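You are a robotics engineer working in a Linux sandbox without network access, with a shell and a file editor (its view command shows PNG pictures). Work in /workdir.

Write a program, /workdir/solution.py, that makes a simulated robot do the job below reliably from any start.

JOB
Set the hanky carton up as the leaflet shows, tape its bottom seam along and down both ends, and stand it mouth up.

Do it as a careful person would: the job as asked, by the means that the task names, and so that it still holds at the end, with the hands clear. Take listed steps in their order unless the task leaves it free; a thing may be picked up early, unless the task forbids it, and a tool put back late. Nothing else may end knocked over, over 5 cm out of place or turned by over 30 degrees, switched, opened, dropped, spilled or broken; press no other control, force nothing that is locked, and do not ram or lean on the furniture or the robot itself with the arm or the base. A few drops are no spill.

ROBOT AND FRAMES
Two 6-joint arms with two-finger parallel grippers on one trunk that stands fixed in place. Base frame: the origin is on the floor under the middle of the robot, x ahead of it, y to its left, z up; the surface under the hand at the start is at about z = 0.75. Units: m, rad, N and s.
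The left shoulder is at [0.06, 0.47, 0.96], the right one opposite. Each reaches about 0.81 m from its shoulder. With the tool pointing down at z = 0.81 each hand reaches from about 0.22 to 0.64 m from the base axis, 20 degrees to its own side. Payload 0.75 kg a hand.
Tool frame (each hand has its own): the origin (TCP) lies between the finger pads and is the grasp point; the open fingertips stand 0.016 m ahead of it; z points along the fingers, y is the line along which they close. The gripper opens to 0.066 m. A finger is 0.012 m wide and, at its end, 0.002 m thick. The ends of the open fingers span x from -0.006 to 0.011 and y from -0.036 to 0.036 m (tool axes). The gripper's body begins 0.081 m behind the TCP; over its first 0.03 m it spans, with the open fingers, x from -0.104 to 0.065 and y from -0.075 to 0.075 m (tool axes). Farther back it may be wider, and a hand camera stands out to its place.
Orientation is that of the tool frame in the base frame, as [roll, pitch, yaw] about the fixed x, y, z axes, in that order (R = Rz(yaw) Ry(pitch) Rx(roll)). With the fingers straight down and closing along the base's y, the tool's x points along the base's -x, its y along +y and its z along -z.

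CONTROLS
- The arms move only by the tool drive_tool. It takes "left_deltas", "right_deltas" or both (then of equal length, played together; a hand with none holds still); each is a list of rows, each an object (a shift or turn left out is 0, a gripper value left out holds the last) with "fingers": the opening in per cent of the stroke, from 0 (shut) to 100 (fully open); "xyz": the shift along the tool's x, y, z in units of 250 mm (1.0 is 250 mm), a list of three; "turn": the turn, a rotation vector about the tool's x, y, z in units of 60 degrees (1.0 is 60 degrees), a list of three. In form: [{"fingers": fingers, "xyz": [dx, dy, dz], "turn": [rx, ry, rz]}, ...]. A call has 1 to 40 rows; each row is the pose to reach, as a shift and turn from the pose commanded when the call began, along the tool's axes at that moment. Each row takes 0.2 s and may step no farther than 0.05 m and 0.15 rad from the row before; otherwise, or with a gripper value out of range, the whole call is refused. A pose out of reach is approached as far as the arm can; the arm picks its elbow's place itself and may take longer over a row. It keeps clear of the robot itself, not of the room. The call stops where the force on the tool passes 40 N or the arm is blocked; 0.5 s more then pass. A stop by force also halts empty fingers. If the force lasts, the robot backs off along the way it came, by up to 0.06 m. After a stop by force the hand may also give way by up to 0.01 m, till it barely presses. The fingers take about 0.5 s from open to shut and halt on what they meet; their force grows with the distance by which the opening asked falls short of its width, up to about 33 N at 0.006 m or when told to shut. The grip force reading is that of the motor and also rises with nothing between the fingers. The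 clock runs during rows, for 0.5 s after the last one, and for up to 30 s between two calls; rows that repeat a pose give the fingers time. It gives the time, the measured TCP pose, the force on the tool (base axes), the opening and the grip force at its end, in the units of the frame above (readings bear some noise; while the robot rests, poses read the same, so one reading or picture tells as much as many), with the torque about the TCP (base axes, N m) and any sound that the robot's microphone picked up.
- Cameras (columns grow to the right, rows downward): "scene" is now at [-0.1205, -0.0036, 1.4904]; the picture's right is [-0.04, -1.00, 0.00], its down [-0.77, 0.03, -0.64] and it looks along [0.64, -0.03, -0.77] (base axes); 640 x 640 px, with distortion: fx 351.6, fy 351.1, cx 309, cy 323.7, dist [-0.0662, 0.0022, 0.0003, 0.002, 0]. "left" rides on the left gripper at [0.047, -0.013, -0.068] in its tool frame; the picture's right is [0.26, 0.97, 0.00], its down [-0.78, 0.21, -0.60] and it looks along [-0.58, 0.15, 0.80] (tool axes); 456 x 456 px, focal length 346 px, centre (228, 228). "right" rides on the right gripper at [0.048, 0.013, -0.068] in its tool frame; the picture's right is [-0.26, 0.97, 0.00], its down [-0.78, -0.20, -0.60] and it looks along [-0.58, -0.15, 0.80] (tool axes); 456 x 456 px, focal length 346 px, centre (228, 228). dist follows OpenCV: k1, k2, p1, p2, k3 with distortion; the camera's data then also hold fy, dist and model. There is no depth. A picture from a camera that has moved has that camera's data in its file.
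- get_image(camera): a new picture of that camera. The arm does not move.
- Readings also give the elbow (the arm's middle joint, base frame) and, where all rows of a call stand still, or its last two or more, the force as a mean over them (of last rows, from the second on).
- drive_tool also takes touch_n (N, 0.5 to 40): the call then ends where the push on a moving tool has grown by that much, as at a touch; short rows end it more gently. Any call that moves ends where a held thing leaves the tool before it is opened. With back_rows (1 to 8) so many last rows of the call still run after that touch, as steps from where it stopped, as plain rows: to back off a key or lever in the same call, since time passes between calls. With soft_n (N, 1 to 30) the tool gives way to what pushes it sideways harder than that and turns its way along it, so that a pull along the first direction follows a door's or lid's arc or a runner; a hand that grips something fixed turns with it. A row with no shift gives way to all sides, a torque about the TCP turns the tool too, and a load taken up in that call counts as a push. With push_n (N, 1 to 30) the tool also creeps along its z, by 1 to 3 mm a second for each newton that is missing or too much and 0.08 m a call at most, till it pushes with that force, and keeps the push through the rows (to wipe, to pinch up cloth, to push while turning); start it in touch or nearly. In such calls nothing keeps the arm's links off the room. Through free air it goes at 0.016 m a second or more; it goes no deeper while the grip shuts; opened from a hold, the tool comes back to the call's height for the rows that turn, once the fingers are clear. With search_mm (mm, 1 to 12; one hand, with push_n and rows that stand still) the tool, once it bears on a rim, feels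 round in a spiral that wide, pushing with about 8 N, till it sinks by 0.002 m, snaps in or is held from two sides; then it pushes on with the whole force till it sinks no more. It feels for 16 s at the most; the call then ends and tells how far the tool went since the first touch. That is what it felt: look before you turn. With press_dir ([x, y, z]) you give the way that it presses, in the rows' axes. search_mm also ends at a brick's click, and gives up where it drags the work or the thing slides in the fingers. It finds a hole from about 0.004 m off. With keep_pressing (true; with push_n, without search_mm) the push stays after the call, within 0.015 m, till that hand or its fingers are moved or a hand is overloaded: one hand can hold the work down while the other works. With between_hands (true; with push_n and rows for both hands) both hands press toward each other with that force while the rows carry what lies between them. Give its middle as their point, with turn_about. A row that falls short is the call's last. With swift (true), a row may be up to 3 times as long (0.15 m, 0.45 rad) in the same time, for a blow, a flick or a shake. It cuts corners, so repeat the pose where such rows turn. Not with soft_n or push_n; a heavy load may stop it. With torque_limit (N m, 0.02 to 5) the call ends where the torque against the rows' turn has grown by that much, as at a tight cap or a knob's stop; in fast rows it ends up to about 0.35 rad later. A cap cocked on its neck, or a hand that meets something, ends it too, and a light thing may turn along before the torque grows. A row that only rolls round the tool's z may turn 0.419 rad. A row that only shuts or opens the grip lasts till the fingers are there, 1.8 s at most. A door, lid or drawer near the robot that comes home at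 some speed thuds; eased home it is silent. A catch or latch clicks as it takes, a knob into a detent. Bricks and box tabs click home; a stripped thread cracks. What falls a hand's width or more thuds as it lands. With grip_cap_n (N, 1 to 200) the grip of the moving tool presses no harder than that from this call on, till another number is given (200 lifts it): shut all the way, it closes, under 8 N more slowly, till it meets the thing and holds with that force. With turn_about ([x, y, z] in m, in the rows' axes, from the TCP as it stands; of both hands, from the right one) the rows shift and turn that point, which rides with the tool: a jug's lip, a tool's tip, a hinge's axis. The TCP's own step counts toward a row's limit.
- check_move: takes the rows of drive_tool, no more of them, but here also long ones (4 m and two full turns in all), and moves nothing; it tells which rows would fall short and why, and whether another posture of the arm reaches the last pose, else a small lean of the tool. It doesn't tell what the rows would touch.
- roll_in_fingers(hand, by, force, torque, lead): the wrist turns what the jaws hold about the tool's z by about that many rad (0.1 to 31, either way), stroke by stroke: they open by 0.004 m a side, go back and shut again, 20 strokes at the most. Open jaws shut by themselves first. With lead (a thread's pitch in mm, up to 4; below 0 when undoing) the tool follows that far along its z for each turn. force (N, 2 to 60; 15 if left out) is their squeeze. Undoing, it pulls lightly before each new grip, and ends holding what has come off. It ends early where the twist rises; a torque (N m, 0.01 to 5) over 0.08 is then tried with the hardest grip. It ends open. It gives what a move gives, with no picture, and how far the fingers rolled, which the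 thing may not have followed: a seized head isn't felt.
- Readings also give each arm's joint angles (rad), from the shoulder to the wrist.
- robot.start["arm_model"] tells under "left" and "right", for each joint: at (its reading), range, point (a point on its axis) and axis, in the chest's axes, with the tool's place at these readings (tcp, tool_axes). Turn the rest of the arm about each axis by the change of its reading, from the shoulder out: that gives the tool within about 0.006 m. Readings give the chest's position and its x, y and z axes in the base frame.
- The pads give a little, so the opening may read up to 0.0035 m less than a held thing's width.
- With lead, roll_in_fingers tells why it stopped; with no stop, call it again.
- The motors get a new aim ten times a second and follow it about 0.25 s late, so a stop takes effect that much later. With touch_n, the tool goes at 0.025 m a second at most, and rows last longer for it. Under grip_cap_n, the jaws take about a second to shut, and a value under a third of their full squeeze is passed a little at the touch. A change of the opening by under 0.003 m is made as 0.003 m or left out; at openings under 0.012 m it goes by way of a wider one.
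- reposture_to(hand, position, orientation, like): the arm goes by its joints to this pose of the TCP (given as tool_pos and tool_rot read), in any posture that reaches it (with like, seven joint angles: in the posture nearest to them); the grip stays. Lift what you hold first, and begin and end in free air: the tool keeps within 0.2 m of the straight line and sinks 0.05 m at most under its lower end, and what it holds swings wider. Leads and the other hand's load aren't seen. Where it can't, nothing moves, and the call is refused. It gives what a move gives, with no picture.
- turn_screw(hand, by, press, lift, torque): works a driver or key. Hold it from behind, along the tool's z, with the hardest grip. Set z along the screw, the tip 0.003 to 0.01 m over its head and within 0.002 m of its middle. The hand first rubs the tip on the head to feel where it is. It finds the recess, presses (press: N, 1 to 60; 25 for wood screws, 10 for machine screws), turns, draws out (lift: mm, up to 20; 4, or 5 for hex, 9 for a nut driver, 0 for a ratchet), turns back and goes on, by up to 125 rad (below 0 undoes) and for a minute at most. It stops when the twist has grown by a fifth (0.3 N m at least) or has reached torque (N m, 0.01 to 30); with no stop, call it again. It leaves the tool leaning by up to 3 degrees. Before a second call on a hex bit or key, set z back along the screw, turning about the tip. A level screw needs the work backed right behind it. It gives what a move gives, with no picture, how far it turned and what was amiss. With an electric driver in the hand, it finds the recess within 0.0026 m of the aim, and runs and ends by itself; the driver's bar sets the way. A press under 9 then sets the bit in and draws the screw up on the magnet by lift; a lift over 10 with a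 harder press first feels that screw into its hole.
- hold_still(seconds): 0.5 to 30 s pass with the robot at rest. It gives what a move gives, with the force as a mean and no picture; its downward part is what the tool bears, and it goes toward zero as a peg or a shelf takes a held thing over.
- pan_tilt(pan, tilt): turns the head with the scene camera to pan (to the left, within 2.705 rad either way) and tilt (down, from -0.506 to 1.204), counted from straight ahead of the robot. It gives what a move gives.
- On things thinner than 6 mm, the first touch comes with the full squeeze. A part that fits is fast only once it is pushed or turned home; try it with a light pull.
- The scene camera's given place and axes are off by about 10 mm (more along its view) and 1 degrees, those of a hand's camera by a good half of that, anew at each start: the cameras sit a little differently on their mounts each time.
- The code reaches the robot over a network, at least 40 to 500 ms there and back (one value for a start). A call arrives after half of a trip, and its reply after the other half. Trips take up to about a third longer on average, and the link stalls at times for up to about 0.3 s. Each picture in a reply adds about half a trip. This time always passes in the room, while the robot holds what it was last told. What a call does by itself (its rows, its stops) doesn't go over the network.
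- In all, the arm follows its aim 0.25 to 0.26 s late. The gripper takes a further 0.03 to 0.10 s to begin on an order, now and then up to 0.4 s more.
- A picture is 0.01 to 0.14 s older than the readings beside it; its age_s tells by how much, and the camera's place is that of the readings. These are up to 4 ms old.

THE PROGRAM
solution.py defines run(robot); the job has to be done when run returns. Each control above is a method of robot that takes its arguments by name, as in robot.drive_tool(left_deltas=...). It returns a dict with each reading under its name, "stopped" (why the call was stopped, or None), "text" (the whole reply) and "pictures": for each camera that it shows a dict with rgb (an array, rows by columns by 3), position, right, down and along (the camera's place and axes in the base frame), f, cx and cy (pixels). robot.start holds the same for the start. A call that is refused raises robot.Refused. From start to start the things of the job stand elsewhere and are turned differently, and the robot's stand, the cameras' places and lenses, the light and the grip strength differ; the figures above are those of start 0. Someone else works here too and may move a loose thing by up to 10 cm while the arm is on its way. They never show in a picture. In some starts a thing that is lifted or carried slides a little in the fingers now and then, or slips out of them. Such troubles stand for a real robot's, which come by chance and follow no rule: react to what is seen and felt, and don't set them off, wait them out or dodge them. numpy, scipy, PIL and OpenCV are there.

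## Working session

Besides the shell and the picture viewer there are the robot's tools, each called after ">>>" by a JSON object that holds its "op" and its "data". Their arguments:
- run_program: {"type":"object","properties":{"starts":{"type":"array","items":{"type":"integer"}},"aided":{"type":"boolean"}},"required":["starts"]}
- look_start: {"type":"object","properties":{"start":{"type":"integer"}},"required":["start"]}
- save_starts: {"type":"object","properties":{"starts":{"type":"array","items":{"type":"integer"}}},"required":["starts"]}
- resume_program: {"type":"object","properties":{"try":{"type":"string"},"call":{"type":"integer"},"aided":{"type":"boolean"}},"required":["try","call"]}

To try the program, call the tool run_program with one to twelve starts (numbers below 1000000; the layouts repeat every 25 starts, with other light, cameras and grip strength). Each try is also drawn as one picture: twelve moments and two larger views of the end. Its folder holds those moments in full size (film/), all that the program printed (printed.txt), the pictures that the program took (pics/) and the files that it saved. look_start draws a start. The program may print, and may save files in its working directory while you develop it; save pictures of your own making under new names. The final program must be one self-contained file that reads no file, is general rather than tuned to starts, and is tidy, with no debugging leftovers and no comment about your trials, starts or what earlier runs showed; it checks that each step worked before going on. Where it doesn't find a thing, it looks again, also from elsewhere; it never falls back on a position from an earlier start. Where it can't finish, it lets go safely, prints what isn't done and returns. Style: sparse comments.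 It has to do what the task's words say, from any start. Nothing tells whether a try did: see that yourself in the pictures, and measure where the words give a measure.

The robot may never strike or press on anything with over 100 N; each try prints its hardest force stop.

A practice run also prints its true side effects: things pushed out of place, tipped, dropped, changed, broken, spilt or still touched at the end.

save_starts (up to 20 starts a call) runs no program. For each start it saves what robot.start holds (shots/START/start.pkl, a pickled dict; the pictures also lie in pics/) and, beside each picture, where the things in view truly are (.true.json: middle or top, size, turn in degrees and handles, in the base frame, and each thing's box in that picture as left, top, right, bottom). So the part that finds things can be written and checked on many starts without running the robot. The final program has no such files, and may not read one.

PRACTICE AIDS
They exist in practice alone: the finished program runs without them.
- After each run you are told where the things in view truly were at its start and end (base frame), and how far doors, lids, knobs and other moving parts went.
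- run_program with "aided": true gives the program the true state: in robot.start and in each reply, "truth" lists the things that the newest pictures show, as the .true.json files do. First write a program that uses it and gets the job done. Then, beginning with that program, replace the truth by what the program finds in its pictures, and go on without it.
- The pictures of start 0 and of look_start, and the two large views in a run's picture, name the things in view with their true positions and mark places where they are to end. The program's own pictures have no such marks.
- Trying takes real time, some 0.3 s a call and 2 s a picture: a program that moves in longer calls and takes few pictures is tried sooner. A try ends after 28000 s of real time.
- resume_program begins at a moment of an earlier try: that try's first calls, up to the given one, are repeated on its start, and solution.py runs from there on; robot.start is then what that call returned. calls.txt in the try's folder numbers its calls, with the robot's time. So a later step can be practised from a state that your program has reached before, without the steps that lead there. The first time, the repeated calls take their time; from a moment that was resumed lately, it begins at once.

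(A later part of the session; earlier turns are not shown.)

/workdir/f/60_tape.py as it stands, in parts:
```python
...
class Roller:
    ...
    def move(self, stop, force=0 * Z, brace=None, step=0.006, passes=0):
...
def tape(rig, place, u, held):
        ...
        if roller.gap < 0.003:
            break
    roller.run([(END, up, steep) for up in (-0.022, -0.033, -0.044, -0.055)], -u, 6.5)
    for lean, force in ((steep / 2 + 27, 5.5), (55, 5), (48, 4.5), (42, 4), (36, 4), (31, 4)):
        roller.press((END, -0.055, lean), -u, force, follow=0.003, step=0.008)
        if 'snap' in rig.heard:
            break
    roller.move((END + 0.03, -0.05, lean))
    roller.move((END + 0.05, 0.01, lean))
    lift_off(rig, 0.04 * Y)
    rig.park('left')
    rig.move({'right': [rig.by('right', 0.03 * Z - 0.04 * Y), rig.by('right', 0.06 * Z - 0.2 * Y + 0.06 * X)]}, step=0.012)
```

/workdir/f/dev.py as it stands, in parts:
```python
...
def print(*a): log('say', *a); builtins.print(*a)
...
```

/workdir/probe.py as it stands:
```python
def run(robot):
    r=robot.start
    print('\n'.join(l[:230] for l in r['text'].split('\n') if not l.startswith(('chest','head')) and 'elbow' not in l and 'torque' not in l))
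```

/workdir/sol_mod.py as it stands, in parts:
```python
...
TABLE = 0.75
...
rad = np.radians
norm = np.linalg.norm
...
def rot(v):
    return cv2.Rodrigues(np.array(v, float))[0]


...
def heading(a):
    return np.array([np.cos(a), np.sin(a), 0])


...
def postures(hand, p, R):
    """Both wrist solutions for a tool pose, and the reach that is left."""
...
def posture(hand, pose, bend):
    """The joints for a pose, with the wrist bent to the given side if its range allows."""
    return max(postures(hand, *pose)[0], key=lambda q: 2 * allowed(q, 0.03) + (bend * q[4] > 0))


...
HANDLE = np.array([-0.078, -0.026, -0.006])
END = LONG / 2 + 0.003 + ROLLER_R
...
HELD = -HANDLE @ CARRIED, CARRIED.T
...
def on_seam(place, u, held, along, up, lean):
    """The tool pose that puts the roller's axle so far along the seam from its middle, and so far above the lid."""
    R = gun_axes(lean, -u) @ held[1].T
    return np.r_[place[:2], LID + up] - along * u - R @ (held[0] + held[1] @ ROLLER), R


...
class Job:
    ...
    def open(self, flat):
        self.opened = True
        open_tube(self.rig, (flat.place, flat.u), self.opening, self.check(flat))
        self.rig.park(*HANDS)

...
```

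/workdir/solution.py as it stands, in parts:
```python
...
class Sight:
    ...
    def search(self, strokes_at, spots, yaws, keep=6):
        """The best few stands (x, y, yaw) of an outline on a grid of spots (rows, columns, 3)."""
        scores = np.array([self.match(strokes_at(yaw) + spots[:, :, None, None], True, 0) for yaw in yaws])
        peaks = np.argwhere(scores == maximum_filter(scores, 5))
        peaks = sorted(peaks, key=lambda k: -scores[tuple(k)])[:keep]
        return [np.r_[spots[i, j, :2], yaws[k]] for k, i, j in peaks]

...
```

```bash
cd /workdir && cat f/[0-8]*.py > sol_mod.py && cat > t31.py <<'E'
from sol_mod import *
np.set_printoptions(precision=2,suppress=True,linewidth=200)
def show(stop,place,u,held):
    p,R=on_seam(place,u,held,*stop); qs,left=postures('right',p,R); q=posture('right',(p,R),1)
    return f'q2 {q[1]:.2f} q3 {q[2]:.2f} q5 {q[4]:.2f} margin {left*1000:.0f}'
for turn in (0,22):
  Rg=HELD[1]@rot(Y*rad(turn)); held=(-Rg@HANDLE,Rg)
  for r,off in ((0.502,89),(0.485,89)):
    b=np.arccos((0.395-0.06)/r); place=np.r_[0.06,-0.47,TABLE]+r*heading(b); u=heading(b-rad(off))
    print(turn,r,off,place)
    for stop in ((-END-0.006,-0.052,-60),(0.101,0.012,24),(0.101,0.012,54),(END+0.005,-0.011,74),(END,-0.055,74),(END,-0.055,62),(END,-0.055,36),(END+0.03,-0.05,36),(END+0.05,0.01,36),(END+0.03,0.01,36),(END+0.02,0.01,36),(END+0.03,0.01,20),(END+0.03,0.01,50)): print('   ',np.array(stop),show(stop,place,u,held))
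E
python3 t31.py | sed -n '1,14p;29,56p'
```

```text
0 0.502 89 [ 0.4  -0.1   0.75]
    [ -0.13  -0.05 -60.  ] q2 0.78 q3 1.27 q5 1.25 margin 85
    [ 0.1   0.01 24.  ] q2 0.07 q3 1.63 q5 0.76 margin 148
    [ 0.1   0.01 54.  ] q2 0.36 q3 1.48 q5 1.12 margin 121
    [ 0.12 -0.01 74.  ] q2 0.67 q3 1.33 q5 1.32 margin 95
    [ 0.12 -0.06 74.  ] q2 0.73 q3 1.38 q5 1.31 margin 103
    [ 0.12 -0.06 62.  ] q2 0.58 q3 1.47 q5 1.20 margin 118
    [ 0.12 -0.06 36.  ] q2 0.27 q3 1.66 q5 0.89 margin 156
    [ 0.15 -0.05 36.  ] q2 0.32 q3 1.57 q5 0.96 margin 137
    [ 0.17  0.01 36.  ] q2 0.32 q3 1.36 q5 1.06 margin 100
    [ 0.15  0.01 36.  ] q2 0.28 q3 1.43 q5 1.02 margin 111
    [ 0.14  0.01 36.  ] q2 0.25 q3 1.46 q5 1.00 margin 117
    [ 0.15  0.01 20.  ] q2 0.12 q3 1.55 q5 0.81 margin 134
    [ 0.15  0.01 50.  ] q2 0.43 q3 1.33 q5 1.17 margin 94
22 0.502 89 [ 0.4  -0.1   0.75]
    [ -0.13  -0.05 -60.  ] q2 1.07 q3 0.61 q5 1.65 margin 13
    [ 0.1   0.01 24.  ] q2 0.26 q3 1.19 q5 1.26 margin 73
    [ 0.1   0.01 54.  ] q2 0.60 q3 0.97 q5 1.54 margin 45
    [ 0.12 -0.01 74.  ] q2 0.98 q3 0.69 q5 1.71 margin 19
    [ 0.12 -0.06 74.  ] q2 1.00 q3 0.80 q5 1.67 margin 27
    [ 0.12 -0.06 62.  ] q2 0.81 q3 0.96 q5 1.57 margin 43
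    [ 0.12 -0.06 36.  ] q2 0.43 q3 1.25 q5 1.28 margin 82
    [ 0.15 -0.05 36.  ] q2 0.50 q3 1.12 q5 1.35 margin 63
    [ 0.17  0.01 36.  ] q2 0.59 q3 0.77 q5 1.55 margin 25
    [ 0.15  0.01 36.  ] q2 0.52 q3 0.89 q5 1.49 margin 36
    [ 0.14  0.01 36.  ] q2 0.49 q3 0.94 q5 1.47 margin 42
    [ 0.15  0.01 20.  ] q2 0.32 q3 1.09 q5 1.30 margin 60
    [ 0.15  0.01 50.  ] q2 0.73 q3 0.69 q5 1.63 margin 18
22 0.485 89 [ 0.4  -0.12  0.75]
    [ -0.13  -0.05 -60.  ] q2 0.99 q3 0.76 q5 1.63 margin 24
    [ 0.1   0.01 24.  ] q2 0.21 q3 1.27 q5 1.25 margin 85
    [ 0.1   0.01 54.  ] q2 0.55 q3 1.07 q5 1.54 margin 56
    [ 0.12 -0.01 74.  ] q2 0.91 q3 0.82 q5 1.72 margin 29
    [ 0.12 -0.06 74.  ] q2 0.94 q3 0.91 q5 1.68 margin 38
    [ 0.12 -0.06 62.  ] q2 0.75 q3 1.05 q5 1.57 margin 54
    [ 0.12 -0.06 36.  ] q2 0.38 q3 1.33 q5 1.28 margin 94
    [ 0.15 -0.05 36.  ] q2 0.45 q3 1.20 q5 1.35 margin 75
    [ 0.17  0.01 36.  ] q2 0.52 q3 0.89 q5 1.53 margin 36
    [ 0.15  0.01 36.  ] q2 0.46 q3 0.99 q5 1.48 margin 47
    [ 0.14  0.01 36.  ] q2 0.43 q3 1.04 q5 1.46 margin 53
    [ 0.15  0.01 20.  ] q2 0.26 q3 1.18 q5 1.29 margin 71
    [ 0.15  0.01 50.  ] q2 0.66 q3 0.82 q5 1.62 margin 29
```

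```bash
cd /workdir && cat > t33.py <<'E'
import glob,re,numpy as np
for d in sorted(glob.glob('runs/080*')+glob.glob('runs/092*')):
    try: L=open(d+'/log.txt').read()
    except Exception: continue
    for seg in L.split('-- open_tube')[1:]:
        seg=seg.split('say step')[0]; out=[]
        for l in seg.split('\n'):
            F=re.findall(r'F\[(.*?)\]',l); W=re.findall(r'W=(\d+)',l)
            if len(F)==2 and ' m ' in l: out.append('%d/%d'%tuple(np.linalg.norm([float(x) for x in f.split()]) for f in F))
        print(d[14:],' '.join(out[8:-4]))
E
python3 t33.py | head -24
```

```text
102 10/13 10/8 11/12 14/15 12/16 11/13 9/12 13/15 6/11 16/19 10/6 3/1 3/5 7/8 15/19
106 9/9 11/8 10/10 10/12 14/15 8/10 17/21 8/5 3/2 3/4 7/9 16/20
107 12/10 8/12 9/12 10/7 7/7 5/6 6/5 7/4 13/19 8/4 4/2 3/5 5/8 15/18
110 9/9 5/11 7/12 7/12 9/13 9/14 13/14 8/7 13/18 9/5 6/3 3/6 5/9 16/19
111 11/10 7/10 7/11 9/9 9/9 12/12 5/3 17/21 9/5 8/4 3/5 5/8 14/19
114 8/10 9/8 9/8 8/8 11/13 9/10 14/17 10/5 6/4 3/5 6/8 14/18
115 12/10 7/12 9/13 16/13 14/12 15/10 13/9 11/12 8/8 16/19 10/6 6/3 3/6 5/9 15/20
117 11/8 6/10 6/11 13/12 12/10 12/8 12/7 9/10 13/15 7/8 17/20 9/5 8/4 3/6 4/9 14/18
118 6/11 7/10 7/11 7/11 8/13 9/13 11/12 15/15 20/23 19/17 11/5 4/2 3/5 6/10 15/20
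119 6/11 5/11 7/11 8/11 8/11 9/12 14/16 5/8 17/20 10/6 5/2 3/5 5/9 17/20
120 10/13 9/7 9/9 14/14 12/18 15/20 8/13 19/21 10/6 7/4 3/5 5/6 15/18
121 10/10 9/9 8/10 9/13 9/14 11/16 8/10 15/20 9/4 3/2 3/5 6/9 15/19
122 11/10 10/9 10/12 14/15 14/13 14/16 6/11 15/21 8/6 4/3 2/4 5/6 15/18
123 12/14 7/10 9/13 9/13 9/15 13/15 6/9 17/23 11/7 3/3 2/5 7/9 17/21
124 11/11 8/8 9/11 13/14 13/13 12/16 5/9 15/20 8/4 6/3 3/6 5/8 16/19
127 12/11 12/10 8/7 7/5 7/6 13/22 9/5 3/2 3/5 7/9 17/20
130 11/12 9/8 9/9 10/14 12/15 6/5 16/18 9/5 5/3 2/5 6/9 15/17
132 14/10 7/13 7/11 13/11 13/8 12/8 10/13 4/6 13/20 8/5 7/4 3/4 6/8 17/19
140 17/15 8/10 9/11 14/10 12/9 11/11 6/8 16/20 11/6 4/3 4/5 7/9 17/20
142 11/10 7/11 8/10 13/8 12/8 12/9 11/11 9/10 18/19 8/5 4/3 3/5 7/10 14/20
```

```bash
cd /workdir && cp probe.py solution.py
```

```text
(no output)
```

>>> {"op": "resume_program", "data": {"try": "108_start1012", "call": 83}}

```text
start 1012: the program ran to its end; ended at 206 s after 0 calls; force stops 0; side effects: hanky carton is still touched; hanky carton right is still touched; hanky carton left is still touched; hanky carton back is still touched; picture: runs/110_start1012/film.png
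truly, at the start (base frame, m): hanky carton middle [0.439, 0.008, 0.751], turned -86.0 degrees; hanky carton back bottom flap middle [0.359, -0.138, 0.76], turned to 0.0 degrees (shut 90.0, open 0.0); hanky carton back wall middle [0.449, -0.132, 0.76], turned to 178.0 degrees (shut 90.0, open 0.0); hanky carton front bottom flap middle [0.349, 0.001, 0.751], turned to 0.0 degrees (shut 90.0, open 0.0); hanky carton left bottom flap middle [0.349, 0.036, 0.757], turned to 0.0 degrees (shut 90.0, open 0.0); hanky carton left wall middle [0.436, 0.043, 0.757], turned to 2.0 degrees (shut 90.0, open 0.0); hanky carton back top flap middle [0.539, -0.125, 0.76], turned to 0.0 degrees (shut 90.0, open 0.0); hanky carton front top flap middle [0.529, 0.015, 0.751], turned to 0.0 degrees (shut 90.0, open 0.0); hanky carton left top flap middle [0.523, 0.049, 0.757], turned to 0.0 degrees (shut 90.0, open 0.0); blue tape gun middle [0.489, -0.335, 0.779], turned 0.0 degrees; marker pen middle [0.605, 0.375, 0.759], turned 7.0 degrees; new tape roll middle [0.605, 0.465, 0.774], turned -90.0 degrees
truly, at the end (base frame, m): hanky carton middle [0.434, 0.079, 0.823], turned -91.0 degrees; hanky carton right wall middle [0.432, -0.096, 0.828], turned to 2.0 degrees (shut 90.0, open 0.0); hanky carton left wall middle [0.434, 0.114, 0.829], turned to 2.0 degrees (shut 90.0, open 0.0); hanky carton back wall middle [0.432, -0.061, 0.834], turned to 178.0 degrees (shut 90.0, open 0.0); hanky carton left top flap middle [0.521, 0.114, 0.829], turned to 0.0 degrees (shut 90.0, open 0.0); hanky carton left bottom flap middle [0.347, 0.115, 0.829], turned to 0.0 degrees (shut 90.0, open 0.0); hanky carton back top flap middle [0.523, -0.061, 0.834], turned to 0.0 degrees (shut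 90.0, open 0.0); hanky carton front top flap middle [0.524, 0.078, 0.824], turned to 0.1 degrees (shut 90.0, open 0.0); hanky carton back bottom flap middle [0.342, -0.06, 0.834], turned to 0.0 degrees (shut 90.0, open 0.0); hanky carton front bottom flap middle [0.343, 0.08, 0.824], turned to 0.3 degrees (shut 90.0, open 0.0); blue tape gun middle [0.478, -0.403, 0.779], turned -13.0 degrees; marker pen middle [0.605, 0.375, 0.759], turned 7.0 degrees; new tape roll middle [0.605, 0.465, 0.774], turned -90.0 degrees; carton leaflet middle [0.78, -0.01, 0.883], turned -90.0 degrees; flat biscuit carton first short base flap middle [0.83, -0.37, 0.792], turned to 0.1 degrees (shut 90.0, open 0.0); used tissue carton first short base flap middle [0.842, -0.357, 0.818], turned to -8.8 degrees (shut 90.0, open 0.0)
truly, parts that move: hanky carton back bottom flap turns from 90 (shut) to 0 (open) degrees: 0 at the start, 0 to 0 on the way, 0 at the end; hanky carton back wall turns from 90 (shut) to 0 (open) degrees: 178 at the start, 178 to 178 on the way, 178 at the end; hanky carton front bottom flap turns from 90 (shut) to 0 (open) degrees: 0 at the start, 0 to 0.3 on the way, 0.3 at the end; hanky carton left bottom flap turns from 90 (shut) to 0 (open) degrees: 0 at the start, 0 to 0 on the way, 0 at the end; hanky carton left wall turns from 90 (shut) to 0 (open) degrees: 2 at the start, 2 to 2 on the way, 2 at the end; hanky carton back top flap turns from 90 (shut) to 0 (open) degrees: 0 at the start, 0 to 0 on the way, 0 at the end; hanky carton front top flap turns from 90 (shut) to 0 (open) degrees: 0 at the start, 0 to 0.1 on the way, 0.1 at the end; hanky carton left top flap turns from 90 (shut) to 0 (open) degrees: 0 at the start, 0 to 0 on the way, 0 at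 the end
time_s: 205.6
left_tool_pos: [0.4382, 0.188, 0.8352]
left_tool_rot: [3.095, 0.351, 1.559]
left_force: [5.2, 12.2, -3.2]
left_width: 0.0659
left_gripper_force: 0.0
left_joint angles: [0.524, 0.461, 0.0, 1.754, 0.415, 0.754, -1.332]
right_tool_pos: [0.4355, -0.1731, 0.8423]
right_tool_rot: [-3.124, 0.194, -1.534]
right_force: [-2.3, -18.1, 1.2]
right_width: 0.0659
right_gripper_force: 0.1
right_joint angles: [0.606, 0.506, 0.0, 1.609, 0.192, 0.916, -1.108]
left joints allow a turn about the tool's z of: [1.571, -4.363]
right joints allow a turn about the tool's z of: [4.014, -1.92]
```

```bash
cd /workdir && cat f/[0-8]*.py > solution.py
```

```text
(no output)
```

```bash
cd /workdir && python3 - <<'E'
p='f/60_tape.py'; s=open(p).read()
assert "    roller.move((END + 0.05, 0.01, lean))\n" in s
s=s.replace("    roller.move((END + 0.05, 0.01, lean))\n","    roller.move((END + 0.05, 0.01, 31))\n")
open(p,'w').write(s)
E
cat f/[0-8]*.py > solution.py; python3 -m py_compile solution.py; diff -r f f_old9
python3 - <<'E'
import ast,collections,re
s=open('/workdir/solution.py').read(); t=ast.parse(s)
use=collections.Counter(n.id for n in ast.walk(t) if isinstance(n,ast.Name) and isinstance(n.ctx,ast.Load))
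use.update(n.attr for n in ast.walk(t) if isinstance(n,ast.Attribute) and isinstance(n.ctx,ast.Load))
defs=[n.name for n in ast.walk(t) if isinstance(n,(ast.FunctionDef,ast.ClassDef))]
defs+=[n.id for b in t.body if isinstance(b,ast.Assign) for x in b.targets for n in ast.walk(x) if isinstance(n,ast.Name)]
defs+=[(a.asname or a.name) for b in t.body if isinstance(b,(ast.Import,ast.ImportFrom)) for a in b.names]
defs+=[n.attr for n in ast.walk(t) if isinstance(n,ast.Attribute) and isinstance(n.ctx,ast.Store)]
print('unused',sorted({d for d in defs if not use[d]}))
print('io',re.findall(r'\b(?:open\(|pickle|truth|imwrite|np\.load|np\.save)',s))
print([l.strip() for l in s.split('\n') if re.search(r'trial|start \d|earlier|debug|TODO',l)])
print(len(s.split('\n')),max(map(len,s.split('\n'))), s.count('print('))
E
grep -n "open(" solution.py | head
```

```text
diff -r f/60_tape.py f_old9/60_tape.py
261c261
<     roller.move((END + 0.05, 0.01, 31))
---
>     roller.move((END + 0.05, 0.01, lean))
unused ['__init__']
io ['open(']
[]
1669 143 4
897:def can_open(centre, u, front):
1517:    def open(self, flat):
1597:            free = gun_gap(origin, G, carton.place, carton.u) > 0.068 and can_open(carton.place, carton.u, self.front)
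```

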